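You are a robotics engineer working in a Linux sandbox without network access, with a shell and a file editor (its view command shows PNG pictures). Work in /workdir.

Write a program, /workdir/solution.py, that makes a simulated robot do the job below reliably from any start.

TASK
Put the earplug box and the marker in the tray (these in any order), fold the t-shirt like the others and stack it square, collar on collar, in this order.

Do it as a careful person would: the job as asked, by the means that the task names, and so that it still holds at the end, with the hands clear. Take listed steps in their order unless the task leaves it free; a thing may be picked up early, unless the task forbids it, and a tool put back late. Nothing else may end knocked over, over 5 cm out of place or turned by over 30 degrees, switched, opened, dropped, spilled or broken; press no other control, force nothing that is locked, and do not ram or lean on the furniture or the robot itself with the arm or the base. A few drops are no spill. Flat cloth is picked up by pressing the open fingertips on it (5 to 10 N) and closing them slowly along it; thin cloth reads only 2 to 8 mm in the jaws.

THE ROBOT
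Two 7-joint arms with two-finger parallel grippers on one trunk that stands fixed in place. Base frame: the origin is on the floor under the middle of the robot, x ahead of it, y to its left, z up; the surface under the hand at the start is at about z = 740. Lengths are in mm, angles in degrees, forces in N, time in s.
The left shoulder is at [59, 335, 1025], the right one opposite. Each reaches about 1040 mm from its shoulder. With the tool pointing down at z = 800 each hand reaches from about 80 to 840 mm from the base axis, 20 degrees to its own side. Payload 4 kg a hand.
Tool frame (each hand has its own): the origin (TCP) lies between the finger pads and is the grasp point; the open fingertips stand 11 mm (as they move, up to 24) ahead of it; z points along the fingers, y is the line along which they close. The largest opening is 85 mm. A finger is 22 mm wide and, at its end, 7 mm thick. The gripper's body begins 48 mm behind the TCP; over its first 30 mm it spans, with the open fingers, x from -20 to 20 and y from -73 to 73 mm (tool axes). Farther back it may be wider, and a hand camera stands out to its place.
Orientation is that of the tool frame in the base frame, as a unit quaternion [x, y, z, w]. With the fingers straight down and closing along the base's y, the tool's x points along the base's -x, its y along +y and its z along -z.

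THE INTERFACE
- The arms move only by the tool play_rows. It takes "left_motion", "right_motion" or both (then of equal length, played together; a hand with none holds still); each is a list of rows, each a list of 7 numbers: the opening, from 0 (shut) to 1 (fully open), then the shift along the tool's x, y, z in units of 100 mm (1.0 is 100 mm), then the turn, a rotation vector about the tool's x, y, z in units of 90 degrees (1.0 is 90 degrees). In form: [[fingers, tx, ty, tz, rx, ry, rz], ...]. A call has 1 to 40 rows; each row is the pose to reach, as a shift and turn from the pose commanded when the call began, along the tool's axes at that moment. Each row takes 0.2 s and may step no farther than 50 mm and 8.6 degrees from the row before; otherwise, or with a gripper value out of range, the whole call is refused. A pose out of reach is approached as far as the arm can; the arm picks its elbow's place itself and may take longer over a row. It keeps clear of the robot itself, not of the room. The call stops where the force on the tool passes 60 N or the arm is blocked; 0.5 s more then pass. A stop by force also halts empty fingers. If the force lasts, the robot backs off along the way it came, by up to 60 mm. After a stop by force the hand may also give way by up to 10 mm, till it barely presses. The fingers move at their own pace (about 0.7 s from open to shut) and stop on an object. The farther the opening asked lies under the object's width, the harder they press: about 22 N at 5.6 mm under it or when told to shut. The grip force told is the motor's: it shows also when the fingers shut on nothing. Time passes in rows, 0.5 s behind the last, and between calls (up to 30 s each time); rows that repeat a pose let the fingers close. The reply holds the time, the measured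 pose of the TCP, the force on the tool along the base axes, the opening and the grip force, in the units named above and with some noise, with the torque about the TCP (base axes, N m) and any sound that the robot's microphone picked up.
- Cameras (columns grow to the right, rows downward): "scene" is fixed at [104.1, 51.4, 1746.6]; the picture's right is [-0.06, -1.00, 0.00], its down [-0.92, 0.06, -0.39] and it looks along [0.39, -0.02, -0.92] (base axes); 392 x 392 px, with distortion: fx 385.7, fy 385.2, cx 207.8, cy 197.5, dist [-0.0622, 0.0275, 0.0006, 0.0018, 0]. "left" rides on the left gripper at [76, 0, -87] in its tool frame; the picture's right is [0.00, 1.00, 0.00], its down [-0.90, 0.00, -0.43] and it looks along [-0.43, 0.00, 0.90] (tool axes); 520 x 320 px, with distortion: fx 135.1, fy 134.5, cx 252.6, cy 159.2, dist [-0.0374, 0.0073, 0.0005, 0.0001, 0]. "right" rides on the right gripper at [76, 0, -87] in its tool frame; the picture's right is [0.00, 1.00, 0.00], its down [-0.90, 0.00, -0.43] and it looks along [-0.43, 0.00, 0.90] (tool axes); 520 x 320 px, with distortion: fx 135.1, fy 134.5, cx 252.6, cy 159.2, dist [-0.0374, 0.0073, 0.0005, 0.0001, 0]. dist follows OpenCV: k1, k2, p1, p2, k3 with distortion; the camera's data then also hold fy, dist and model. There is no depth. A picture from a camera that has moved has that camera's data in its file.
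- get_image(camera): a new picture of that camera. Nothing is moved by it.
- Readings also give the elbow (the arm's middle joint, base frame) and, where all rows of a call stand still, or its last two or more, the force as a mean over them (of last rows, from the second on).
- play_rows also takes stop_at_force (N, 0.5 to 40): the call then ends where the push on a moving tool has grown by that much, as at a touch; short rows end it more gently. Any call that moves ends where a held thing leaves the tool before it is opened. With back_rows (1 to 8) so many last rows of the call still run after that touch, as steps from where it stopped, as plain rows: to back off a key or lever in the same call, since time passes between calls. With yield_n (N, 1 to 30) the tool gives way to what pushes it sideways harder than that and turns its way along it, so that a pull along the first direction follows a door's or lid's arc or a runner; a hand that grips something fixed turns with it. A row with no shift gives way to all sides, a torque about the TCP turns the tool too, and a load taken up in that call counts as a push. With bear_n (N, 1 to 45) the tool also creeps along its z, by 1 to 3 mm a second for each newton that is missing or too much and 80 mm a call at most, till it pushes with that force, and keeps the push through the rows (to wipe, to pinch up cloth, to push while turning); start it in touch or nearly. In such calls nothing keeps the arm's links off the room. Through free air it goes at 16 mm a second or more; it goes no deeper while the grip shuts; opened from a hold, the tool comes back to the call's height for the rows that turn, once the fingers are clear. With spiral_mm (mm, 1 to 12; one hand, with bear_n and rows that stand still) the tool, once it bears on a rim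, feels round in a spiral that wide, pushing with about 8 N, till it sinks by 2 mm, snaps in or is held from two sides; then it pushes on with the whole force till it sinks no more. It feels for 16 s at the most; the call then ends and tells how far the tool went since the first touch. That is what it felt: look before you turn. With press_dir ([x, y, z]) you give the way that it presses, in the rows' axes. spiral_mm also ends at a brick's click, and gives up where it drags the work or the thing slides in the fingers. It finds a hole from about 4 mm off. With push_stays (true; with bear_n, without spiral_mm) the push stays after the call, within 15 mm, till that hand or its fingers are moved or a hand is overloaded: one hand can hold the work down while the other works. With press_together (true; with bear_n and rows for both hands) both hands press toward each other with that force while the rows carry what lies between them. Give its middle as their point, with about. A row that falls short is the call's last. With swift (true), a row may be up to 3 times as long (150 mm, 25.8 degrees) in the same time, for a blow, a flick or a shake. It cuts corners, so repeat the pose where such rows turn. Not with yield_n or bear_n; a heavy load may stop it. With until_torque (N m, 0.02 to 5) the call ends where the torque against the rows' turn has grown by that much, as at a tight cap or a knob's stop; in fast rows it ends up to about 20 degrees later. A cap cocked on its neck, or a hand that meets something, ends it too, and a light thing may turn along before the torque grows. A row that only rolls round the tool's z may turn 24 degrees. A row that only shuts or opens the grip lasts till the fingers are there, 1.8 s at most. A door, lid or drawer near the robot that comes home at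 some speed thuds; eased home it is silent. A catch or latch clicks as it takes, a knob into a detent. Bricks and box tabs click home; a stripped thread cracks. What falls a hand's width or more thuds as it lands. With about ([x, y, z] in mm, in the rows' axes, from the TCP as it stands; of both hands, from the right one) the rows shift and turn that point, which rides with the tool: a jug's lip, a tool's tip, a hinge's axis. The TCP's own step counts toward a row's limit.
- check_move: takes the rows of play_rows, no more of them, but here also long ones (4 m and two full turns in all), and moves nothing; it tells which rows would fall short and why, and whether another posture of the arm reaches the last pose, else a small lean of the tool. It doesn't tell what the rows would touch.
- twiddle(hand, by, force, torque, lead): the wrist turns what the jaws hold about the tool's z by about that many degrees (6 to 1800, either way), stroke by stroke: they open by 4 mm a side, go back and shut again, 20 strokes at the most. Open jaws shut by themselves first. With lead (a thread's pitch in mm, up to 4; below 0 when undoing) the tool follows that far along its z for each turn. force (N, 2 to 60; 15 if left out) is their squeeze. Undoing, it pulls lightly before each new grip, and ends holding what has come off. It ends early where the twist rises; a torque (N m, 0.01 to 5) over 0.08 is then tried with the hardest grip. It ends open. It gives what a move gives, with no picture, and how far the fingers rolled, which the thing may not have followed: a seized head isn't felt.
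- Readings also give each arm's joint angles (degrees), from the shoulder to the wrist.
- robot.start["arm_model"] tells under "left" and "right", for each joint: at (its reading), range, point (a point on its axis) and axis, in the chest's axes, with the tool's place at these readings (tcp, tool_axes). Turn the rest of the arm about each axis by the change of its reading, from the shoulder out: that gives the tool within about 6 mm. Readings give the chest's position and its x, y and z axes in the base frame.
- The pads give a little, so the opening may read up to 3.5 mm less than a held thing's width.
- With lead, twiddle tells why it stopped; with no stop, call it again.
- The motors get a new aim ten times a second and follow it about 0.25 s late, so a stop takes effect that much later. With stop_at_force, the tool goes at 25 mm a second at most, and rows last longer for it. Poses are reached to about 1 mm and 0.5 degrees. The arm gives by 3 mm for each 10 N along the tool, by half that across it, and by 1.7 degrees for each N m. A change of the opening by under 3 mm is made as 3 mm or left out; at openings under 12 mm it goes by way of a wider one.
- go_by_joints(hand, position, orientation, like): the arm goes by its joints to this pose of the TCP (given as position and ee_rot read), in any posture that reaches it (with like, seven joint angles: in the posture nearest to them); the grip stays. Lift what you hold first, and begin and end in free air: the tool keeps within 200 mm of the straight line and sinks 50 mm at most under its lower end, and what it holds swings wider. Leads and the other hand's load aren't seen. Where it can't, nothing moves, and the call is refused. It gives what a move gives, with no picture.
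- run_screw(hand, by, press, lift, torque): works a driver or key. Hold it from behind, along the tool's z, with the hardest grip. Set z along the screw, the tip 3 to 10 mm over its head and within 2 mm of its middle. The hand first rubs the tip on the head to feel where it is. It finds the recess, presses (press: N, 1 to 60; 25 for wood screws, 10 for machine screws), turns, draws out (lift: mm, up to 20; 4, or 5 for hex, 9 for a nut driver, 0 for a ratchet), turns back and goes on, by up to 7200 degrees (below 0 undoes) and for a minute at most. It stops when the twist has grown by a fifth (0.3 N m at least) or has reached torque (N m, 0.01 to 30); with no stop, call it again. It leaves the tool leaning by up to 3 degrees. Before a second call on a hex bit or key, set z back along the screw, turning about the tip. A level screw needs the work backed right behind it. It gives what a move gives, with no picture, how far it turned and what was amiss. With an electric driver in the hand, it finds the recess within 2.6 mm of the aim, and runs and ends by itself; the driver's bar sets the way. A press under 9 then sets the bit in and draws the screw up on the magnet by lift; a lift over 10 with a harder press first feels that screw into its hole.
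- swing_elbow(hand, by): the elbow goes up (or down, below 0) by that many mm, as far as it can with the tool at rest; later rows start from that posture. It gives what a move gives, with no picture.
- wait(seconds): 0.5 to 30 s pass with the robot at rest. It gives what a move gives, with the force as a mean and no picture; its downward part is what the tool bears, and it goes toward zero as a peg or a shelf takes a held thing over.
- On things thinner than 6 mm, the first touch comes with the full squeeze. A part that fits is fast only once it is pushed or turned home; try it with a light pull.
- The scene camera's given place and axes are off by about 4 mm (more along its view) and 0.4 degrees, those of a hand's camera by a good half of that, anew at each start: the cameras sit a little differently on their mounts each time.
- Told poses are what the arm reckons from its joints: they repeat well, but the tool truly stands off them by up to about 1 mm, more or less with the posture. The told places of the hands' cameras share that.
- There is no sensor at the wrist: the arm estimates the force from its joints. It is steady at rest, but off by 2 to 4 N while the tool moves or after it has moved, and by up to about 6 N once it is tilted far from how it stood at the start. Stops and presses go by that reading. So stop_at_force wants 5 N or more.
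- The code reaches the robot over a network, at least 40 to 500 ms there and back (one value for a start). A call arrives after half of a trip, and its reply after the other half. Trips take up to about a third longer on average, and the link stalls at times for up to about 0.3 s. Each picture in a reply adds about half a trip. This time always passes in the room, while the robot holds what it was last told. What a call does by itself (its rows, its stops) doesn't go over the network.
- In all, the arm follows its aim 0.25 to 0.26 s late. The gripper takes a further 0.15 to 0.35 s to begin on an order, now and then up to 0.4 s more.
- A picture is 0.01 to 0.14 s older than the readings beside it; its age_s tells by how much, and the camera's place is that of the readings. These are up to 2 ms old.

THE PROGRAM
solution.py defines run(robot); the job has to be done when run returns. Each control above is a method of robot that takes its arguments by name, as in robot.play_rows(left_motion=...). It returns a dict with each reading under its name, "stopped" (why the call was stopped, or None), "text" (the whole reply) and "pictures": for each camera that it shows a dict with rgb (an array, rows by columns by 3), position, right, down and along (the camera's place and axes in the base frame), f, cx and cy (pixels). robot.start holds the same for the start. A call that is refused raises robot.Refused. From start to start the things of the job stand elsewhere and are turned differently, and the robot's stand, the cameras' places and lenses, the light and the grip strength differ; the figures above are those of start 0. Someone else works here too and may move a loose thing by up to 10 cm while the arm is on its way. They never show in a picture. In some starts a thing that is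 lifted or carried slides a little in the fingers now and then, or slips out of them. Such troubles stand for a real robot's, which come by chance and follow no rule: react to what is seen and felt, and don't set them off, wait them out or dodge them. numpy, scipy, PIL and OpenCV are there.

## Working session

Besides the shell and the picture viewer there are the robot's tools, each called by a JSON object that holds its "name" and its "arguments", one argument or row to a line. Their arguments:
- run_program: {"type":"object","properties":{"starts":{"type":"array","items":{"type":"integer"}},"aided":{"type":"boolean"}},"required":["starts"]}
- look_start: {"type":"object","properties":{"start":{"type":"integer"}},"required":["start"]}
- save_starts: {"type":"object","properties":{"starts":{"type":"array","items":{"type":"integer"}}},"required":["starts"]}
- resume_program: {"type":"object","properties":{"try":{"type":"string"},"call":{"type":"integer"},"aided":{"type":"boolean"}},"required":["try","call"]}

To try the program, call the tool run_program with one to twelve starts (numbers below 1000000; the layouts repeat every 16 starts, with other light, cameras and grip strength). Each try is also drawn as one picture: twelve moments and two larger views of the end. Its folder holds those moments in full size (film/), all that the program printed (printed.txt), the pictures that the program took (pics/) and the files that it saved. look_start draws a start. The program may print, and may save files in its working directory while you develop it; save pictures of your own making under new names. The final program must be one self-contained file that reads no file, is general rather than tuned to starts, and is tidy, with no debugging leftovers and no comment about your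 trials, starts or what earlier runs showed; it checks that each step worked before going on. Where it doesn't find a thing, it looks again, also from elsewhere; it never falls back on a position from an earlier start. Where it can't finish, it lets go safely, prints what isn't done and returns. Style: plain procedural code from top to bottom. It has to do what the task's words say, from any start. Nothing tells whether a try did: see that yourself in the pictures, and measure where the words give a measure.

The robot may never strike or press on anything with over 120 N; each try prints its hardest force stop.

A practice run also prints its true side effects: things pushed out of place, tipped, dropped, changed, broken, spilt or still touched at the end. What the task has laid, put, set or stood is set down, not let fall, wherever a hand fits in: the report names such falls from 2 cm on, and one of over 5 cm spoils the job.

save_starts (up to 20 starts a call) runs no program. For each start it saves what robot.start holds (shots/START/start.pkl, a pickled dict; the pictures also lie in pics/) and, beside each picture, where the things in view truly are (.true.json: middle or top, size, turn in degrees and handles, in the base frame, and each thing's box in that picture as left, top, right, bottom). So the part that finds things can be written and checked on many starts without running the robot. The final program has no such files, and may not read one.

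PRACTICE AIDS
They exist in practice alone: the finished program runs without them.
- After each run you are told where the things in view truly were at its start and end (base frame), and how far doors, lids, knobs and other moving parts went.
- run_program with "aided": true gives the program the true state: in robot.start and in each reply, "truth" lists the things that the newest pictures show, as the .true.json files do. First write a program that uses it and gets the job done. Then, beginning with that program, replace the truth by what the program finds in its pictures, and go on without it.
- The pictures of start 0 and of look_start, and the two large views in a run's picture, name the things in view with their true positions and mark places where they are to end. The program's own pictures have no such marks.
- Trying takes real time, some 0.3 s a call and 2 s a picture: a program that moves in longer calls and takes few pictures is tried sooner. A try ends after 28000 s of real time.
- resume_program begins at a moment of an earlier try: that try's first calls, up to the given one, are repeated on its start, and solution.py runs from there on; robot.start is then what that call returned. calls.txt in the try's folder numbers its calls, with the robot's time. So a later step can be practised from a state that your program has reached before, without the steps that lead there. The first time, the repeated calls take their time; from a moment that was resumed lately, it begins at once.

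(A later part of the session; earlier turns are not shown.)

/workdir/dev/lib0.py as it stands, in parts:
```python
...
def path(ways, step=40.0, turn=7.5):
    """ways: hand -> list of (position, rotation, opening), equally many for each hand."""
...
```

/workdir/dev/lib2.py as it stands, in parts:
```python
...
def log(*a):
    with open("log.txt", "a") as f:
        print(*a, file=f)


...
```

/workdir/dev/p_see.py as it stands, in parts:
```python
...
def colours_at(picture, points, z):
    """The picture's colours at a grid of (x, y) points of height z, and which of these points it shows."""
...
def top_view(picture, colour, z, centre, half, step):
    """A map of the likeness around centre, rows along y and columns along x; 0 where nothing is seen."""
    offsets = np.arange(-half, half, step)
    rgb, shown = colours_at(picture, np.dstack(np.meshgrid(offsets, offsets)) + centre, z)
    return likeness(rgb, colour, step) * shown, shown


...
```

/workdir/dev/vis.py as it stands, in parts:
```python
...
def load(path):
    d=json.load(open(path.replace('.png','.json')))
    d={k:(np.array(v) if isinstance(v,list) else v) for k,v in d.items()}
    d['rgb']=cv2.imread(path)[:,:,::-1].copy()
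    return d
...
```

View /workdir/start0/pics/000_scene.png

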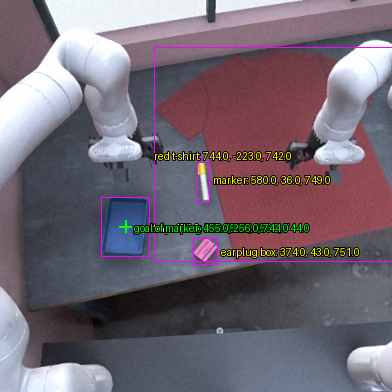

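```bash
cd /workdir; cat dev/show.py dev/vis.py dev/fake.py; ls runs/009_start1 runs/009_start1/film | head -80; cat runs/009_start1/log.txt | cut -c1-220
```

```text
import sys,glob,os; sys.path.insert(0,'/workdir/dev')
from vis import *
# usage: show.py run cols item...   item = 041_scene (raw) or o:039_left (top-down), f:03 film
run=glob.glob('/workdir/runs/'+sys.argv[1])[0]; cols=int(sys.argv[2]); ims=[]
box=dict(x0=230,x1=1080,y0=-750,y1=250,s=1.6)
z=746
def find(n):
    g=glob.glob(f'{run}/**/{n}.png',recursive=True)
    return g[0] if g else '/workdir/shots/0/pics/000_scene.png'
for it in sys.argv[3:]:
    if it.startswith('box='):
        v=[float(a) for a in it[4:].split(',')]; box=dict(zip(('x0','x1','y0','y1','s'),v)); continue
    if it.startswith('z='): z=float(it[2:]); continue
    if it.startswith('run='): run=glob.glob('/workdir/runs/'+it[4:])[0]; continue
    if it.startswith('o:'): im=ortho(load(find(it[2:])),z=z,**box)
    elif it.startswith('f:'): im=cv2.imread(glob.glob(f'{run}/film/{it[2:]}*')[0])
    else: im=cv2.imread(find(it))
    cv2.putText(im,run.split('_')[-1]+' '+it,(5,im.shape[0]-6),0,.45,(255,255,255)); ims.append(im)
H=max(i.shape[0] for i in ims);W=max(i.shape[1] for i in ims)
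ims=[cv2.resize(i,None,fx=min(H/i.shape[0],W/i.shape[1]),fy=min(H/i.shape[0],W/i.shape[1]),interpolation=cv2.INTER_CUBIC)[:H,:W] for i in ims]
ims=[np.pad(i,((0,H-i.shape[0]),(0,W-i.shape[1]),(0,0))) for i in ims]
while len(ims)%cols: ims.append(ims[0]*0)
cv2.imwrite('/tmp/s.png',np.vstack([np.hstack(ims[r:r+cols]) for r in range(0,len(ims),cols)]))
import numpy as np, cv2, json, pickle
def load(path):
    d=json.load(open(path.replace('.png','.json')))
    d={k:(np.array(v) if isinstance(v,list) else v) for k,v in d.items()}
    d['rgb']=cv2.imread(path)[:,:,::-1].copy()
    return d
def project(p,P):
    Q=P-p['position']
    z=Q@p['along']; zz=np.maximum(z,1e-3)
    x=Q@p['right']/zz; y=Q@p['down']/zz
    k1,k2,p1,p2,k3=p['dist']; r2=x*x+y*y
    g=1+k1*r2+k2*r2*r2+k3*r2**3
    xd=x*g+2*p1*x*y+p2*(r2+2*x*x); yd=y*g+p1*(r2+2*y*y)+2*p2*x*y
    u=p['f']*xd+p['cx']; v=p['fy']*yd+p['cy']
    bad=(z<1)|(r2>6)
    return np.where(bad,-99,u),np.where(bad,-99,v)
def ortho(p,z=742,x0=150,x1=1200,y0=-1150,y1=550,s=1.5,grid=True):
    xs=np.arange(x1,x0,-s); ys=np.arange(y1,y0,-s)
    X,Y=np.meshgrid(xs,ys,indexing='ij')
    u,v=project(p,np.stack([X,Y,np.full_like(X,z,dtype=float)],-1))
    im=cv2.remap(p['rgb'][:,:,::-1].copy(),u.astype('f4'),v.astype('f4'),cv2.INTER_CUBIC)
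    if grid:
        for x in range(int(np.ceil(x0/100))*100,int(x1),100):
            r=int((x1-x)/s); im[r:r+1,::4]=(0,255,255); cv2.putText(im,str(x),(0,r),0,0.4,(0,255,255))
        for y in range(int(np.ceil(y0/100))*100,int(y1),100):
            c=int((y1-y)/s); im[::4,c:c+1]=(0,255,255); cv2.putText(im,str(y),(c,12),0,0.4,(0,255,255))
    return im
"""kinematics-free stand-in: checks row limits and runs through the code"""
import sys,pickle,json,runpy,numpy as np,os
from scipy.spatial.transform import Rotation as Rot
class Refused(Exception): pass
class Fake:
    Refused=Refused
    def __init__(s,i):
        s.start=pickle.load(open(f'/workdir/shots/{i}/start.pkl','rb'))
        s.truth=json.load(open(f'/workdir/shots/{i}/pics/000_right.true.json'))['things']+[{'name': 'folded red t-shirt', 'centre': [709.0, -737.0, 769.0],'yaw':-88}]
        s.start['truth']=s.truth; s.r=dict(s.start); s.r['text']=''
    def play_rows(s,**k):
        s.r=dict(s.r)
        for h in ('left','right'):
            if h+'_motion' not in k: continue
            m=np.array(k[h+'_motion']); assert len(m)<=40
            q=np.vstack([np.zeros(7),m]); R=Rot.from_rotvec(q[:,4:]*np.pi/2)
            assert np.linalg.norm(np.diff(q[:,1:4],axis=0),axis=1).max()<=.5,'step'
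            assert np.degrees((R[:-1].inv()*R[1:]).magnitude()).max()<=8.6,'turn'
            R0=Rot.from_quat(s.r[h+'_ee_rot'])
            s.r[h+'_position']=(s.r[h+'_position']+R0.apply(m[-1,1:4]*100)).tolist(); s.r[h+'_ee_rot']=(R0*R[-1]).as_quat().tolist()
            s.r[h+'_gripper_width']=max(3,m[-1,0]*85)
        s.r['time_s']+=.2*len(m)+.7
        return s.r
    def get_image(s,camera): return s.r
os.makedirs('/tmp/fake',exist_ok=True); os.chdir('/tmp/fake')
for i in sys.argv[1:]:
    if os.path.exists('log.txt'): os.remove('log.txt')
    f=Fake(int(i)); runpy.run_path('/workdir/solution.py')['run'](f); print(i,f.r['time_s'],open('log.txt').read()[-400:] if 'Traceback' in open('log.txt').read() else '')
runs/009_start1:
beside_left.json
beside_left.png
beside_right.json
beside_right.png
calls.txt
end_right.json
end_right.png
f1_right.json
f1_right.png
f2_right.json
f2_right.png
f3_right.json
f3_right.png
film
film.png
hang_left.json
hang_left.png
hang_right.json
hang_right.png
heldp_left.json
heldp_left.png
heldp_right.json
heldp_right.png
laid_right.json
laid_right.png
log.txt
near_right.json
near_right.png
pics
pile_right.json
pile_right.png
pinchp_left.json
pinchp_left.png
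pinchp_right.json
pinchp_right.png
printed.txt
pulled_right.json
pulled_right.png
solution.py

runs/009_start1/film:
00_0s.png
01_12s.png
02_33s.png
03_45s.png
04_62s.png
05_74s.png
06_99s.png
07_112s.png
08_135s.png
09_153s.png
10_186s.png
11_203s.png
wall clock 1798256746.4487553
{'inset': 33, 'out': 4, 'cuff': 45, 'hem_u': 20, 'back': 0, 'fwd': 8, 'out2': 2, 'inset2': 36, 'side2': 24, 'spread': 4, 'hem_in': 18, 'cuff_in': 0, 'short': 35, 'bite': 42, 'nu': 30, 'fu': 55, 'over': 35, 'dip': 25, 'bo
#1 t=3.0 real 3 n=11  | l [321, 69, 743, -129, 0, 0] e[0, -1, 0] F[0, 0, -1] w76.3
#2 t=5.2 real 2 n=1  | l [322, 70, 743, -129, 0, 0] e[1, 0, 0] F[-1, 0, -1] w53.9
#3 t=8.3 real 5 n=11  | l [383, 268, 748, -95, 0, 0] e[0, 1, -1] F[2, 1, 0] w53.9
#4 t=9.9 real 2 n=1  | l [383, 268, 749, -95, 0, 0] e[0, 0, 0] F[0, 1, 0] w65.1
#5 t=11.7 real 2 n=3  | l [382, 268, 850, -95, 0, 0] e[-1, 0, 0] F[0, -1, 0] w65.1
#6 t=15.3 real 4 n=13  | l [447, 78, 743, -164, 0, 0] e[0, -1, 0] F[-2, 1, 1] w40.3
#7 t=17.0 real 2 n=1  | l [447, 79, 743, -164, 0, 0] e[0, 0, 0] F[-1, 2, 1] w17.7
#8 t=19.9 real 5 n=10  | l [379, 223, 749, -185, 0, 0] e[0, 0, 0] F[0, 1, 0] w17.7
#9 t=21.5 real 2 n=1  | l [379, 223, 749, -185, 0, 0] e[0, 0, 0] F[0, 1, 0] w28.5
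#10 t=23.0 real 2 n=3  | l [378, 223, 850, -185, 0, 0] e[-1, 0, 0] F[0, 0, 0] w28.5
#11 t=26.5 real 5 n=13  | r [560, -559, 1030, 90, 10, -10] e[0, 1, 0] F[2, 1, 1] w85.2
#12   pile [[292, -35], [370, -526], [923, -563], [806, 171]] top 746.0 open 1.0 neck [1003.0, -174.0, 742.0]
#13 t=33.3 real 7 n=26  | r [401, -201, 899, 9, 0, 0] e[1, -1, -1] F[2, 0, 0] w85.2 | l [601, 200, 900, 20, 0, 0] e[1, 0, 0] F[0, 0, 0] w83.7
#14 t=36.0 real 12 n=8  | l [765, 144, 747, 41, 8, 7] e[1, 1, 1] F[1, 0, -1] w32.9 | r [314, -45, 745, 9, 0, 0] e[0, 1, 1] F[0, 0, 0] w36.9
#15 t=38.9 real 69 n=10  | l [777, 134, 745, 42, 8, 6] e[2, 2, -3] F[-2, 2, 8] w1.9 | r [317, -61, 744, 9, 0, 0] e[0, 2, -1] F[-1, 1, 8] w4.7
#16 t=45.4 real 232 n=28  | l [812, -61, 756, -23, 24, -13] e[-1, -2, -4] F[-2, -1, -2] w1.9 | r [314, 0, 749, 9, 0, 0] e[0, -2, -3] F[2, 1, 4] w4.7
#17 t=47.0 real 28 n=1  | l [814, -59, 759, -23, 24, -13] e[1, 0, -1] F[-2, 0, -1] w23.6 | r [314, 3, 751, 9, 0, 0] e[0, 0, -1] F[1, 1, 1] w23.9
#18 t=49.4 real 28 n=7  | l [794, -105, 859, -23, 24, -12] e[1, 0, -1] F[0, 0, 1] w23.6 | r [322, -47, 852, 9, 0, 0] e[0, 0, 0] F[0, 0, 0] w23.9
#19 t=53.4 real 5 n=15  | l [399, 281, 929, -20, 0, 0] e[-1, 1, -1] F[0, 1, 0] w85.2 | r [322, -47, 901, 9, 0, 0] e[-1, 0, 1] F[0, 1, 1] w23.9
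#20 t=57.1 real 5 n=12  | r [659, -107, 1009, 99, 2, 0] e[1, 0, -1] F[2, 2, 1] w85.2
#21   f1 [[280, 51], [332, -347], [883, -397], [933, 137]] top 776.0 open 0.83 neck [970.0, -10.0, 742.0]
frame 9.026549219034607 7.639776161883805 [ 331.  -280.5] [ 298.89682325 -100.21025206] -3.41956309106667 183.09372943521356
#22 t=61.8 real 5 n=16  | r [619, -620, 918, -20, 15, -10] e[-1, 0, -2] F[2, 1, 1] w85.2 | l [380, -49, 880, 0, 0, 0] e[0, 1, 0] F[0, 1, 0] w85.2
#23 t=64.7 real 9 n=10  | l [351, -332, 747, 8, 2, -1] e[1, -2, 3] F[2, 2, 0] w37.5
#24 t=67.7 real 48 n=10  | l [348, -315, 744, 8, 2, -1] e[0, -2, -3] F[-1, 0, 8] w4.3
#25 t=69.9 real 73 n=5  | l [347, -305, 755, 8, 4, -29] e[0, 2, -5] F[0, -2, 0] w4.0
#26 t=72.5 real 85 n=8  | r [835, -383, 900, -25, 14, -7] e[0, 0, 0] F[0, 1, 2] w33.5
#27 t=74.4 real 58 n=5  | r [837, -382, 747, -25, 14, -6] e[1, 1, 1] F[1, 1, 2] w33.5
#28 t=77.3 real 74 n=10  | r [845, -369, 746, -25, 14, -6] e[2, -2, -1] F[-1, -1, 7] w2.5
#29 t=82.3 real 134 n=20  | r [790, 25, 756, 40, 18, 9] e[0, 2, -4] F[2, 1, 0] w2.5 | l [330, -179, 751, 8, 4, -30] e[0, 0, -1] F[-1, 0, 1] w3.7
#30 t=84.0 real 34 n=1  | r [789, 23, 759, 40, 18, 8] e[-1, 0, -1] F[1, 1, 0] w24.5 | l [329, -179, 752, 7, 4, -30] e[0, 0, 0] F[0, 0, 1] w23.9
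#31 t=86.3 real 31 n=7  | r [757, 61, 859, 40, 18, 9] e[0, 0, -1] F[2, 2, 0] w24.5 | l [323, -130, 852, 8, 4, -30] e[0, 0, 0] F[0, 1, 0] w24.5
#32 t=89.6 real 3 n=11  | l [401, 280, 930, -20, 0, 0] e[1, 0, 0] F[0, -2, 1] w85.2 | r [758, 61, 901, 40, 18, 9] e[0, 0, 1] F[1, 1, 1] w24.5
#33 t=92.4 real 4 n=9  | r [647, -64, 1009, 99, 4, 1] e[0, -1, -1] F[1, 2, 0] w85.2
#34   f2 [[282, 49], [308, -214], [978, -138], [934, 135]] top 776.0 open 0.56 neck [968.0, -12.0, 742.0]
#35 t=99.3 real 11 n=26  | l [302, 28, 747, -82, 0, 0] e[0, 0, -1] F[-1, 1, 1] w37.5 | r [327, -187, 749, -82, 0, 0] e[-1, 0, 1] F[1, 1, 1] w37.5
#36 t=102.2 real 50 n=10  | l [320, 30, 745, -82, 0, 0] e[0, -1, -2] F[-3, 0, 7] w6.5 | r [346, -184, 746, -82, 0, 0] e[0, 1, -4] F[2, 1, 8] w8.1
#37 t=105.1 real 65 n=10  | l [221, 21, 1024, -82, 1, -8] e[0, 1, -4] F[0, 1, -3] w5.3 | r [249, -202, 1025, -83, -1, 8] e[1, 0, -3] F[1, 1, 0] w7.8
#38   pulled [[204, 32], [250, -227], [745, -177], [710, 96]] top 1051.0 open 0.45 neck [739.0, -51.0, 742.0]
#39 t=110.4 real 114 n=18  | l [654, 47, 761, -83, 1, -4] e[0, -3, 1] F[0, 0, 1] w5.3 | r [683, -171, 759, -82, -1, 4] e[0, 1, -1] F[0, 1, 4] w8.1
#40 t=112.0 real 31 n=1  | l [654, 52, 760, -83, 1, -4] e[0, 1, 0] F[0, -1, -1] w23.9 | r [684, -171, 759, -82, -1, 4] e[0, 0, -1] F[1, 0, 2] w23.9
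#41 t=114.3 real 30 n=7  | l [703, 57, 859, -82, 0, -4] e[0, 0, -1] F[-2, 1, -1] w23.9 | r [732, -165, 860, -83, 0, 4] e[-1, 0, 0] F[2, 1, 1] w23.9
#42 t=117.4 real 4 n=10  | l [400, 280, 930, -20, 1, 0] e[0, 0, 0] F[1, 0, -1] w85.2 | r [732, -165, 900, -82, 0, 4] e[0, 0, 0] F[3, 0, 1] w23.9
#43 t=122.9 real 6 n=23  | r [549, -77, 1011, 99, 0, 0] e[0, 0, 1] F[2, 1, 1] w85.2
#44   f3 [[389, 59], [433, -226], [746, -176], [711, 97]] top 791.0 open 0.3 neck [740.0, -51.0, 742.0]
#45 t=128.4 real 5 n=19  | r [706, -737, 946, 0, 13, -8] e[-3, 0, -4] F[2, 0, 0] w85.2
#46 t=135.5 real 11 n=27  | r [755, -1005, 808, -88, 17, -78] e[0, 1, 56] F[0, 0, 4] w85.2
     !! right hand out of reach, approached as far as the arm can: row 26 (row 26: joint 4 at its end (1 is at the shoulder); short by 11.0 mm and 0.0 degrees) [-22.9, 14.8, -37.8, 111.8, 10.7, 56.6, 0.3] [-28.4, 101.0, 
#47 t=137.5 real 4 n=34  | r [763, -1003, 794, -86, 20, -75] e[123, -479, 59] F[-9, 2, 22] w85.2
     !! right hand out of reach, approached as far as the arm can: row 2 (row 2: joint 4 at its end (1 is at the shoulder); short by 10.0 mm and 0.0 degrees) [-22.9, 14.8, -37.8, 111.8, 10.7, 56.6, 0.3] [-28.1, 100.7, 57
#48 t=142.2 real 11 n=15  | r [647, -535, 842, -83, 1, -3] e[3, 14, -38] F[1, 1, 1] w85.2
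#49 t=145.5 real 4 n=11  | r [595, -478, 951, 0, 0, 0] e[0, -1, 1] F[3, 0, 0] w85.2
#50 t=149.4 real 5 n=15  | r [557, -361, 1000, 99, 0, 0] e[0, 0, 0] F[3, 0, 0] w85.2
#51   near [[389, 59], [433, -226], [746, -176], [711, 97]] top 791.0 open 0.3 neck [740.0, -51.0, 742.0]
near {'folded red t-shirt': ([604.0, -353.0, 769.0], -84.0), 'lower': ([615.0, -384.0, 750.0], -82.0)}
wanted [ 579.35997435 -377.91867336] 9.026549219034607
#52 t=153.5 real 5 n=12  | l [442, -85, 830, 9, -1, 7] e[1, 1, 0] F[0, 2, -1] w50.5 | r [688, -167, 879, 9, -1, 7] e[-1, 1, -1] F[3, 2, 1] w49.9
#53 t=155.3 real 7 n=4  | l [460, -206, 756, 9, -1, 7] e[0, -1, 3] F[0, -1, 3] w50.5 | r [689, -169, 754, 9, -1, 7] e[0, -1, 1] F[1, 0, 4] w49.9
#54 t=158.5 real 64 n=11  | l [457, -182, 750, 9, -1, 6] e[1, -1, -7] F[-1, 0, 7] w7.1 | r [687, -144, 750, 9, -1, 7] e[2, -1, -4] F[3, -1, 9] w11.2
#56   pinchp [[389, 59], [429, -202], [767, -123], [711, 97]] top 790.0 open 0.27 neck [740.0, -50.0, 742.0]
#57 t=163.2 real 103 n=12  | l [448, -141, 1028, 9, 19, -66] e[1, 0, -5] F[0, 1, 0] w5.6 | r [680, -101, 1030, 9, 14, 5] e[-2, 2, -4] F[1, 0, 0] w10.8
#59   hang [[421, -112], [417, -163], [773, -86], [773, -86]] top 1058.0 open 0.08 neck [747.0, -86.0, 924.0]
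#60 t=168.8 real 96 n=17  | l [469, -546, 995, 6, 21, -75] e[1, 0, 1] F[4, 0, 2] w5.6 | r [706, -523, 992, 6, 24, -7] e[1, -1, -1] F[-2, 1, 2] w10.5
#62   beside [[428, -467], [437, -567], [792, -527], [730, -379]] top 1025.0 open 0.16 neck [774.0, -503.0, 890.0]
#63 t=173.6 real 65 n=13  | l [438, -269, 799, 6, 8, -29] e[-1, -1, 0] F[1, -1, 2] w5.3 | r [678, -244, 801, 6, 5, 0] e[2, 0, 2] F[-1, -2, 5] w10.8
#65   heldp [[407, -265], [428, -468], [761, -452], [764, -263]] top 831.0 open 0.23 neck [748.0, -336.0, 779.0]
#66 t=176.4 real 30 n=1  | l [438, -269, 798, 6, 8, -29] e[-1, 0, -1] F[-1, 1, 2] w28.5 | r [675, -242, 798, 6, 5, 2] e[0, 2, -1] F[2, 3, 2] w27.9
#67 t=178.8 real 26 n=7  | l [434, -209, 899, 6, 8, -29] e[1, 0, 0] F[-1, 1, -2] w28.5 | r [669, -185, 899, 6, 5, 1] e[0, 0, 0] F[1, 2, 1] w27.6
#68 t=182.1 real 3 n=12  | l [399, 280, 930, -20, 0, 0] e[-1, 0, 0] F[-1, 0, -1] w85.2
#69 t=185.7 real 3 n=13  | r [581, -335, 1000, 96, 0, 0] e[-1, 0, 0] F[2, 0, 1] w85.2
#70   laid [[410, -239], [428, -467], [762, -450], [688, -173]] top 826.0 open 0.27 neck [750.0, -329.0, 781.0]
laid {'folded red t-shirt': ([605.0, -353.0, 769.0], -83.0), 'lower': ([615.0, -384.0, 750.0], -82.0)}
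#71 t=189.6 real 3 n=11  | r [556, -172, 738, 96, 1, -12] e[-1, 1, 0] F[2, 0, 1] w85.2
#72 t=197.2 real 65 n=29  | r [676, -583, 737, 92, 1, -12] e[0, 1, -1] F[1, 1, 0] w85.2
#73 t=199.9 real 6 n=5  | r [674, -559, 880, 92, 0, -12] e[-1, -1, 0] F[1, 1, 1] w85.2
#74 t=202.4 real 2 n=6  | r [689, -719, 1001, 92, 12, -7] e[1, -1, 1] F[1, 1, 2] w85.2
#75   end [[522, -614], [512, -842], [845, -866], [813, -580]] top 826.0 open 0.27 neck [848.0, -745.0, 781.0]
end {'folded red t-shirt': ([700.0, -731.0, 769.0], -90.0), 'lower': ([707.0, -733.0, 750.0], -87.0)}
wanted [ 709. -737.] 2.0 wall clock 1798258686.037398
```

```bash
cd /workdir; python3 dev/show.py 009_start1 4 box=250,1050,-450,300,2.2 o:f1_right o:f2_right o:f3_right z=790 box=400,1000,-1000,-450,1.6 o:end_right run=009_start4 z=746 box=250,1050,-450,300,2.2 o:f1_right o:f2_right o:f3_right z=790 box=400,1000,-1000,-450,1.6 o:end_right run=009_start7 z=746 box=250,1050,-450,300,2.2 o:f1_right o:f2_right o:f3_right z=790 box=400,1000,-1000,-450,1.6 o:end_right
```

```text
(no output)
```

View /tmp/s.png

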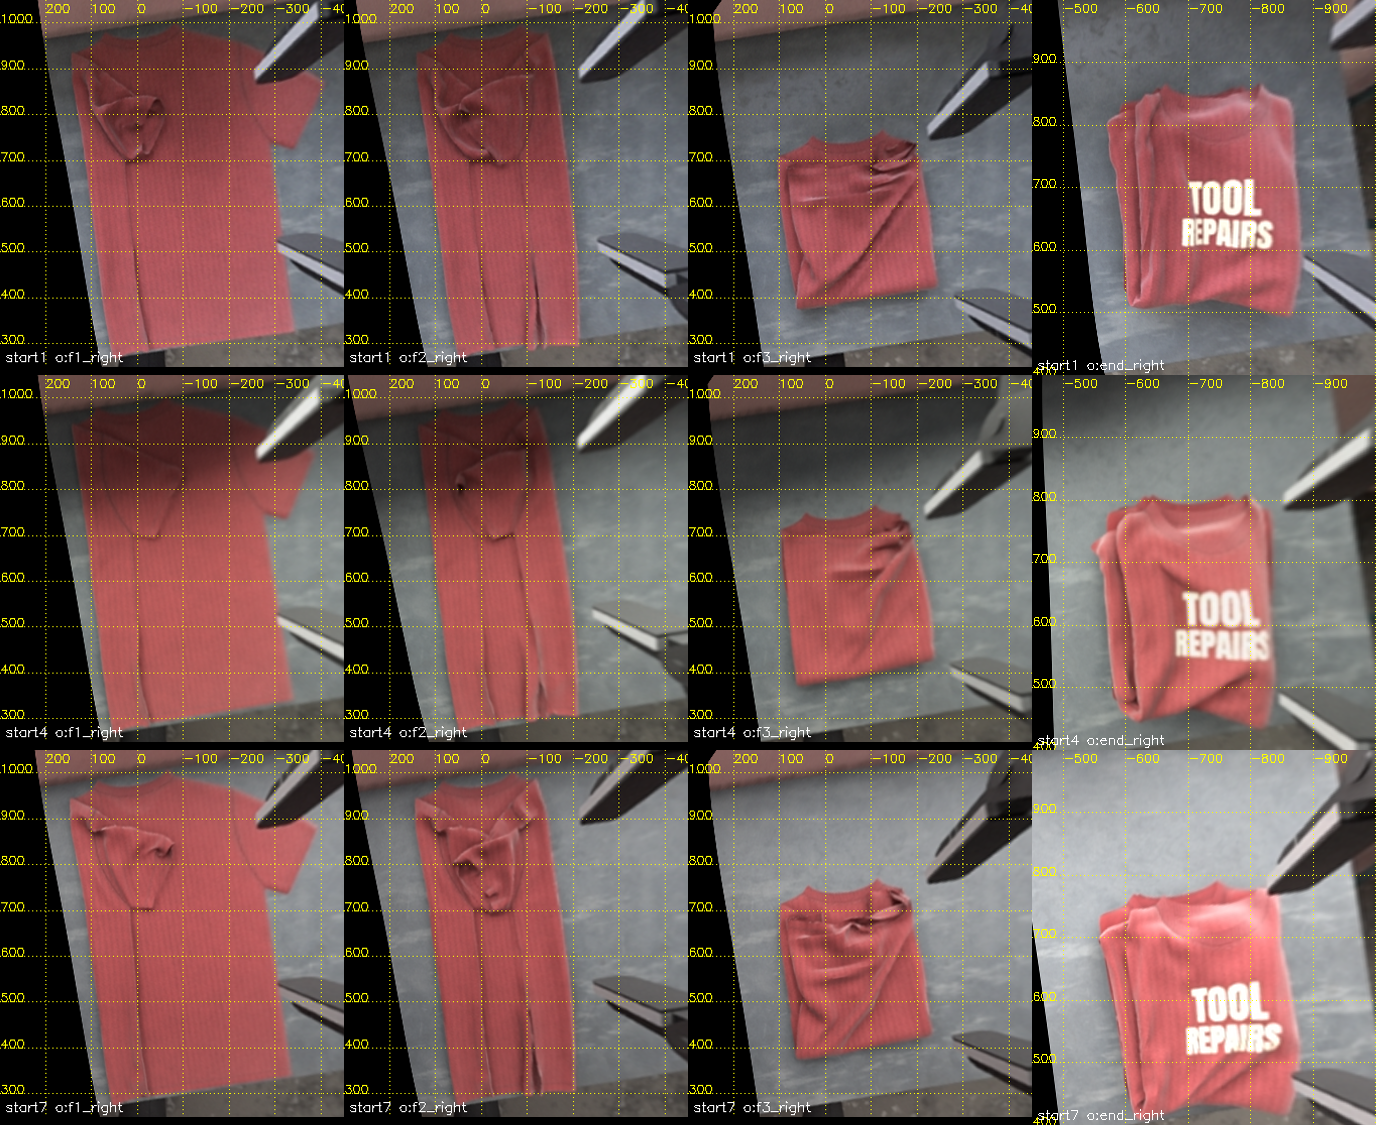

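View /workdir/runs/009_start4/film.png

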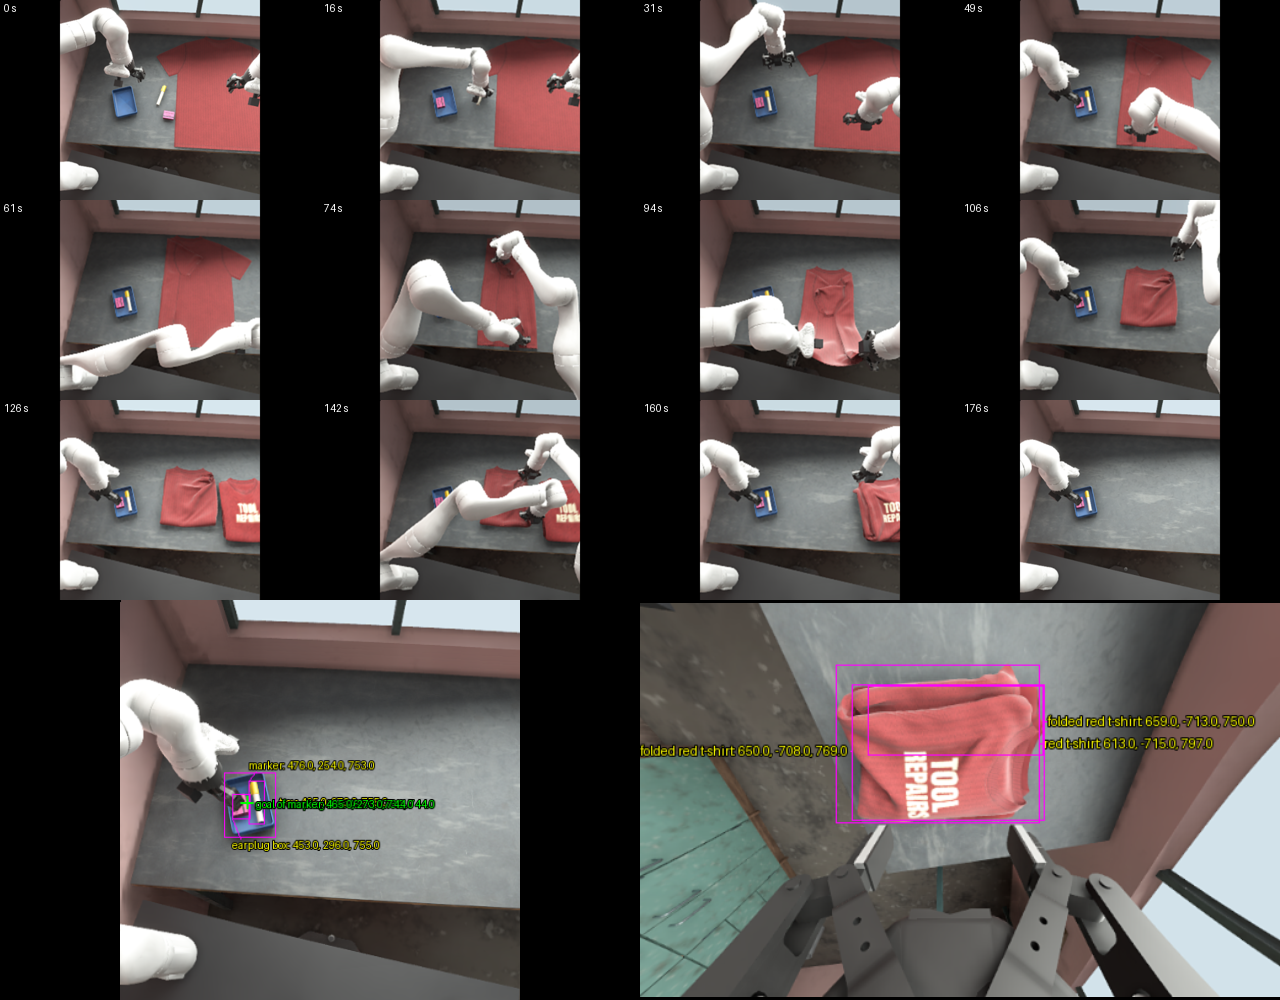

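```bash
cd /workdir; python3 dev/show.py 009_start4 3 pulled_right pinchp_left pinchp_right hang_left hang_right beside_left heldp_left heldp_right laid_right; tail -32 runs/009_start4/log.txt | cut -c1-200
```

```text
#45 t=115.6 real 5 n=16  | r [646, -715, 950, 0, 4, -2] e[-4, 0, 0] F[-1, 3, -2] w82.8
#46 t=120.1 real 6 n=19  | r [671, -919, 743, -89, 3, -31] e[0, 0, 1] F[0, 2, -2] w82.8
#47 t=125.9 real 8 n=26  | r [619, -522, 734, -81, 0, 0] e[-1, 0, -1] F[0, -1, -2] w82.8
#48 t=127.5 real 2 n=5  | r [623, -547, 880, -81, 0, 0] e[0, 0, 0] F[0, 3, -1] w82.8
#49 t=130.2 real 3 n=11  | r [594, -471, 950, 0, 0, 0] e[0, 0, 0] F[0, 0, -2] w82.8
#50 t=133.8 real 4 n=15  | r [557, -356, 1000, 99, 0, 0] e[1, 0, 0] F[-3, 1, -4] w82.8
#51   near [[389, 60], [441, -219], [754, -160], [716, 100]] top 784.0 open 0.29 neck [744.0, -35.0, 742.0]
near {'folded red t-shirt': ([570.0, -369.0, 769.0], -77.0), 'lower': ([580.0, -373.0, 750.0], -81.0)}
wanted [ 578.51480876 -372.359458  ] 9.008503742025155
#52 t=136.9 real 4 n=12  | l [445, -79, 830, 10, -1, 7] e[0, 0, 0] F[2, 1, 0] w49.6 | r [696, -153, 879, 10, -2, 7] e[-1, 1, -1] F[-2, 0, -3] w50.0
#53 t=138.6 real 10 n=4  | l [467, -197, 754, 11, -1, 7] e[-1, 0, 1] F[-1, -1, 0] w49.6 | r [697, -154, 754, 11, -1, 7] e[0, 0, 0] F[-2, 2, -2] w50.4
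#54 t=142.2 real 79 n=11  | l [463, -172, 749, 11, -1, 6] e[1, 0, -6] F[3, -3, 7] w6.8 | r [695, -128, 749, 11, -1, 7] e[3, 1, -4] F[0, -2, 12] w8.7
#56   pinchp [[389, 61], [432, -195], [772, -108], [716, 100]] top 788.0 open 0.26 neck [744.0, -33.0, 742.0]
#57 t=145.5 real 76 n=12  | l [454, -132, 1020, 11, 27, -64] e[2, 1, -5] F[-1, 0, -3] w6.1 | r [688, -89, 1017, 11, 13, 6] e[0, 0, -9] F[-2, 1, -4] w8.4
#59   hang [[414, -96], [424, -152], [758, -116], [709, -33]] top 1047.0 open 0.09 neck [748.0, -86.0, 900.0]
#60 t=149.7 real 71 n=16  | l [452, -553, 1011, 13, 30, -72] e[-1, 0, 1] F[1, 1, -3] w6.1 | r [687, -499, 1010, 13, 24, -6] e[0, 0, 0] F[-2, 3, -2] w8.0
#62   beside [[391, -467], [436, -578], [767, -486], [666, -324]] top 1042.0 open 0.17 neck [742.0, -465.0, 899.0]
#63 t=153.4 real 75 n=13  | l [395, -306, 800, 14, 12, -27] e[-1, 0, 1] F[-1, 1, 0] w6.1 | r [630, -252, 801, 13, 5, 0] e[1, 0, 2] F[0, -1, 0] w8.0
#65   heldp [[370, -301], [404, -492], [742, -435], [716, -271]] top 834.0 open 0.22 neck [709.0, -346.0, 781.0]
#66 t=154.9 real 34 n=1  | l [396, -305, 798, 12, 12, -28] e[0, 0, -1] F[0, 0, -1] w27.9 | r [630, -251, 797, 13, 5, 1] e[0, 1, -2] F[-2, 2, -4] w27.9
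#67 t=156.9 real 34 n=7  | l [382, -246, 899, 13, 12, -28] e[-1, 1, 0] F[-1, 0, -2] w27.9 | r [616, -193, 900, 13, 5, 1] e[0, 0, 1] F[-2, 1, -1] w27.9
#68 t=160.3 real 4 n=13  | l [399, 280, 931, -20, 0, 0] e[-1, 0, 1] F[0, -1, 0] w85.1
#69 t=163.4 real 4 n=13  | r [545, -354, 1000, 103, 0, 0] e[-1, 0, 0] F[-2, 4, -4] w85.1
#70   laid [[376, -275], [404, -492], [742, -435], [630, -183]] top 833.0 open 0.25 neck [711.0, -339.0, 781.0]
laid {'folded red t-shirt': ([570.0, -369.0, 769.0], -77.0), 'lower': ([580.0, -373.0, 750.0], -81.0)}
#71 t=166.3 real 3 n=11  | r [514, -193, 737, 103, 2, -12] e[0, 0, -1] F[-2, 2, -2] w85.1
#72 t=172.3 real 87 n=26  | r [633, -561, 738, 91, 0, -12] e[0, 0, 0] F[0, 3, -3] w85.1
#73 t=174.0 real 7 n=5  | r [631, -535, 881, 91, 0, -12] e[0, 1, 1] F[0, 0, -3] w85.1
#74 t=176.2 real 2 n=6  | r [629, -696, 999, 91, 3, -2] e[0, -1, -1] F[0, 2, -3] w85.1
#75   end [[475, -589], [458, -807], [801, -820], [740, -548]] top 833.0 open 0.25 neck [790.0, -720.0, 781.0]
end {'folded red t-shirt': ([650.0, -708.0, 769.0], -89.0), 'lower': ([659.0, -713.0, 750.0], -92.0)}
wanted [ 650. -715.] 1.0 wall clock 1798258377.3156614
```

View /tmp/s.png

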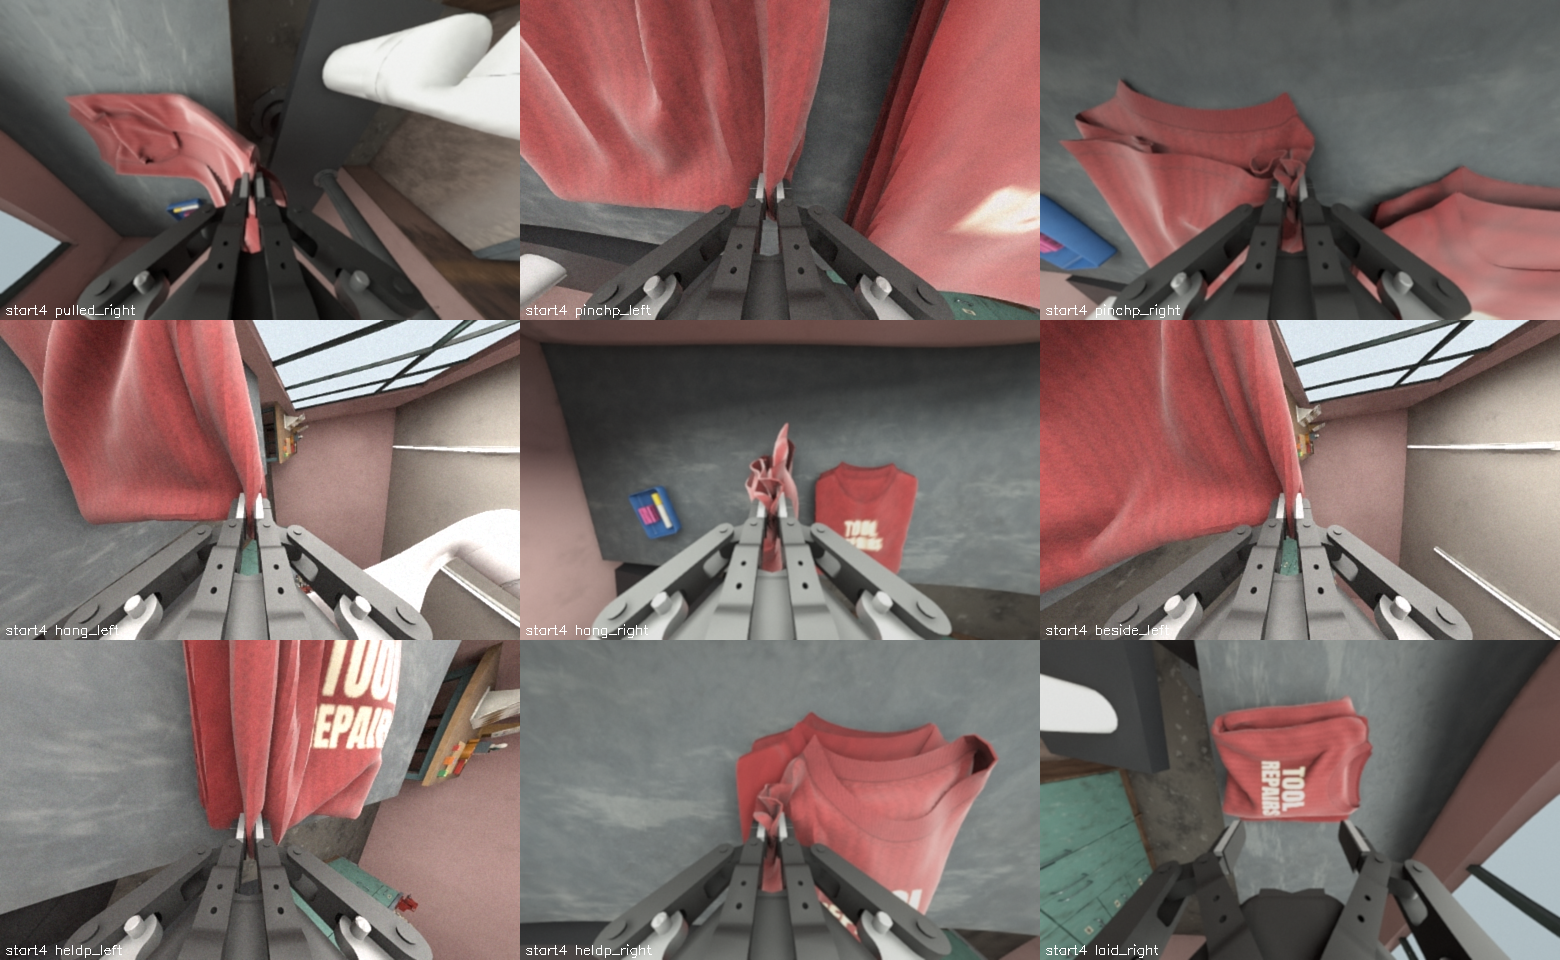

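```bash
cd /workdir; cat > /tmp/d.py <<'E'
import sys,glob,json,time,numpy as np
sys.path.insert(0,'/workdir/dev'); from vis import load
exec(open('/workdir/dev/p_head.py').read()+open('/workdir/dev/p_see.py').read())
def ld(r,n):
    p=load(f'{r}/{n}.png'); p['opening']=p['opening'][n.split('_')[-1]]; return p
ims=[]
for r in sorted(glob.glob('/workdir/runs/011_*'))[:8]:
  for n in ('shirtl_right','shirtr_right'):
    p=ld(r,n); near=np.array([650.,-300.])
    v,sh=top_view(p,'red',742,near,750,5.)
    off=np.arange(-750,750,5.)
    rgb,_=colours_at(p,np.dstack(np.meshgrid(off,off))+near,742)
    im=(rgb*sh[...,None])[:,:,::-1].astype(np.uint8).copy()
    cs=cv2.findContours((v>0).astype(np.uint8),cv2.RETR_EXTERNAL,cv2.CHAIN_APPROX_NONE)[0]
    cv2.drawContours(im,cs,-1,(0,255,0),1)
    ims.append(np.transpose(im,(1,0,2))[::-1,::-1][40:260])
cv2.imwrite('/tmp/s.png',np.vstack([np.hstack(ims[i:i+4]) for i in range(0,16,4)]))
E
python3 /tmp/d.py; python3 dev/t1.py
```

```text
things_left earplug box miss 0 mean [-2.6 -1.2 -0.4  0.9] min [-5.8  -4.39 -2.4   0.87] max [2.8 3.4 1.3 0.9]
things_left marker miss 0 mean [ 0.  -1.8  0.4  0.9] min [-2.22 -3.83 -0.1   0.81] max [4.5 3.3 0.9 0.9]
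things_left tray miss 0 mean [-2.8 -2.3 -0.2  1. ] min [-5.06 -5.3  -0.77  0.94] max [2.3 0.5 0.5 1. ]
box_left earplug box miss 0 mean [-0.8 -0.3 -0.2  0.9] min [-2.81 -3.3  -1.09  0.73] max [3.7 2.3 0.9 1. ]
marker_left marker miss 0 mean [ 1.1 -0.7  0.2  0.9] min [-1.06 -2.71 -0.66  0.87] max [4.7 3.4 0.9 0.9]
tray_left tray miss 0 mean [-1.8 -0.3  0.2  1. ] min [-3.48 -3.3  -0.58  0.95] max [2.3 1.5 0.7 1. ]
pile_right pile miss 2 mean [-3.   0.  -1.3  0.9] min [-12.78  -5.89  -1.8    0.94] max [ 1.9  3.2 -0.6  1. ]
shirtl_right flat shirt miss 6 mean [347.7  36.8  -2.3   0.9] min [  -5.31 -119.58 -152.16    0.8 ] max [775.7 263.5 143.5   1. ]
shirtr_right flat shirt miss 5 mean [297.8 253.6 -70.6   0.9] min [  -6.45   -4.41 -119.15    0.84] max [5.047e+02 4.259e+02 5.000e-01 1.000e+00]
hem_right side miss 0 mean [0.4 0.2] min [-3.44 -2.96] max [4.8 4.5]
hem_right hem miss 0 mean [1.7 2. ] min [0.39 0.87] max [5.1 5. ]
cuff_left cuff miss 0 mean [-4.4 -5.1] min [-6.38 -7.03] max [-2.4 -2.3]
cuff_left top miss 0 mean [4.2 8.1] min [2.03 5.85] max [ 6.7 10.5]
shirtl_right side miss 0 mean [1.2 0.5] min [-3.03 -3.58] max [4.5 2.9]
16.140926837921143
```

View /tmp/s.png

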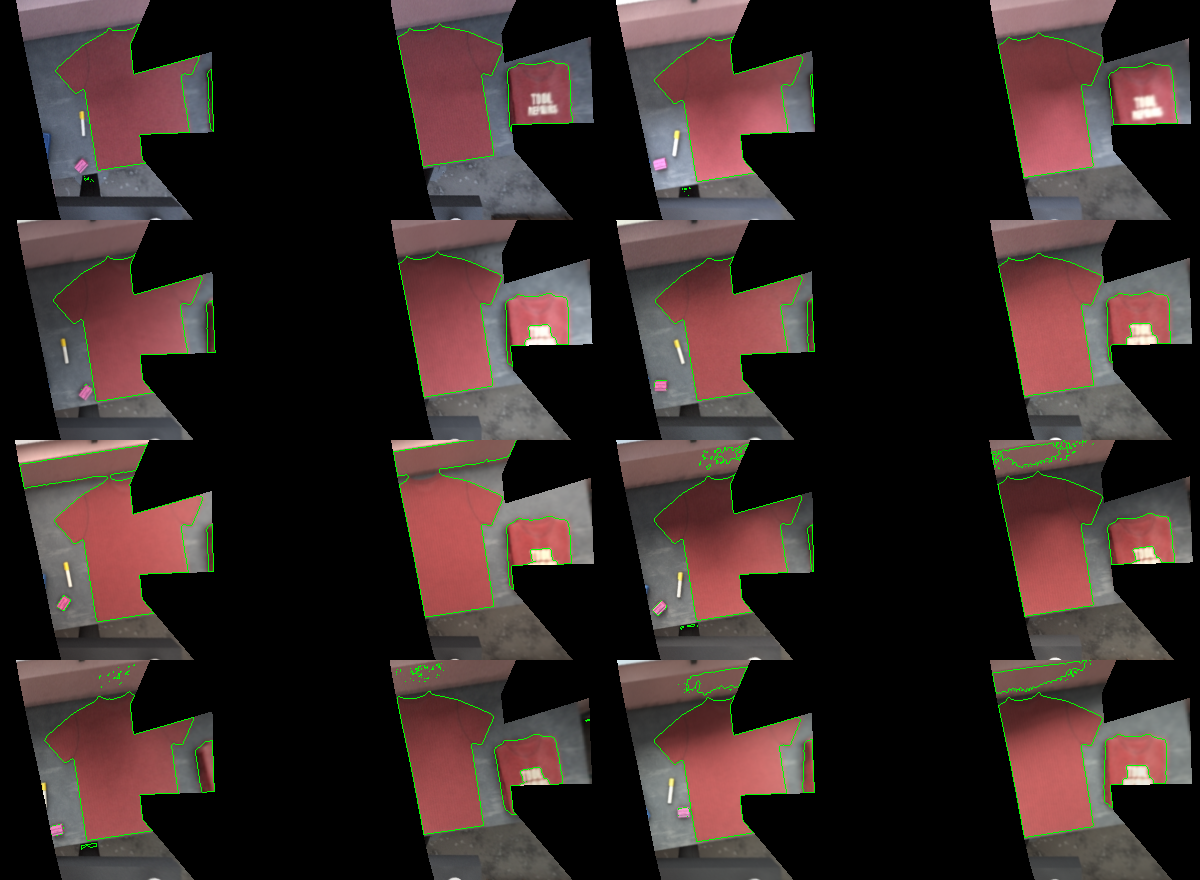

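```bash
cd /workdir; for r in runs/007_* runs/009_*; do python3 - "$r" <<'E'
import sys,re
r=sys.argv[1]; L=open(r+'/log.txt').read().split('\n')
out=[]
for i,l in enumerate(L):
    if ' n=10 ' in l and re.search(r', (7|8|9|10|11|12)\] w\d\.\d',l): out.append('/'.join(re.findall(r'(?:\| )(\w) .*?w([\d.]+)',l)[k][0]+re.findall(r'(?:\| )(\w) .*?w([\d.]+)',l)[k][1] for k in range(len(re.findall(r'\| \w ',l)))))
    m=re.search(r'   (f\d) .* top ([\d.]+)',l)
    if m: out.append(m[1]+'='+m[2][:3])
print(r[5:],' '.join(out))
E
done; python3 - <<'E'
import json
print(json.load(open('/workdir/runs/011_start0/cuff_truth.json'))['red t-shirt'])
E
```

```text
007_start1 l2.5/r4.7 f1=769 l4.3 r2.5 f2=774 l6.8/r8.1 f3=779 f4=790
007_start10 l3.3/r3.3 f1=760 r2.0 f2=782 l7.6/r7.3 f3=787 f4=801
007_start11 l2.4/r3.5 f1=774 l5.2 r2.4 f2=786 l5.9/r7.3 f3=777 f4=777
007_start12 l2.0/r4.8 f1=772 r2.0 f2=784 l4.8/r4.1 f3=782 f4=787
007_start3 l1.6/r4.0 f1=777 r1.9 f2=786 l4.0/r4.0 f3=794
007_start4 l3.2/r4.0 f1=760 l5.5 f2=773 l7.2/r6.5 f3=780
007_start5 l1.9/r6.1 f1=775 l5.6 f2=781 l7.2/r7.7 f3=782 f4=790
007_start7 l2.1/r5.1 f1=775 r1.5 f2=784 l7.2/r7.6 f3=786
007_start8 l1.7/r3.7 f1=777 l5.1 f2=778 l7.1/r6.8 f3=784 f4=791
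007_start9 l2.0/r4.0 f1=770 r2.0 f2=782 l5.6/r3.6 f3=786
009_start1 l1.9/r4.7 f1=776 l4.3 r2.5 f2=776 l6.5/r8.1 f3=791
009_start10 l2.3/r3.3 f1=769 l4.0 r2.3 f2=776 l7.6/r7.3 f3=785
009_start12 l2.0/r4.1 f1=769 l5.3 r2.0 f2=775 l6.0/r4.8 f3=794
009_start3 l2.5/r4.7 f1=770 l4.7 r2.8 f2=779 l8.7/r5.6 f3=783
009_start4 l3.2/r2.9 f1=761 l3.6 f2=772 l8.0/r4.4 f3=784
009_start5 l2.4/r4.5 f1=773 r3.5 f2=765 l5.6/r6.7 f3=781
009_start7 l2.1/r3.2 f1=772 r2.1 f2=784 l6.5/r7.6 f3=791
009_start8 l1.7/r5.4 f1=781 l4.8 r2.0 f2=782 l4.4/r6.1 f3=783
009_start9 l2.0/r4.0 f1=781 l5.2 r1.6 f2=782 l4.3/r6.8 f3=782
{'name': 'red t-shirt', 'centre': [744.0, -223.0, 742.0], 'corners': [[342.0, -35.0, 742.0], [420.0, -526.0, 742.0], [973.0, -563.0, 742.0], [856.0, 171.0, 742.0]], 'top_z': 746.0, 'own_corners': [[420.0, -526.0, 742.0], [342.0, -35.0, 742.0], [867.0, 163.0, 741.0], [980.0, -552.0, 741.0]], 'lies_open': 1.0, 'neck': [1053.0, -174.0, 742.0]}
```

```bash
cd /workdir; python3 dev/show.py 009_start1 3 box=600,1020,-200,220,0.9 z=755 o:f1_right run=009_start3 o:f1_right run=009_start5 o:f1_right run=009_start7 o:f1_right run=009_start9 o:f1_right run=009_start12 o:f1_right
```

```text
(no output)
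```

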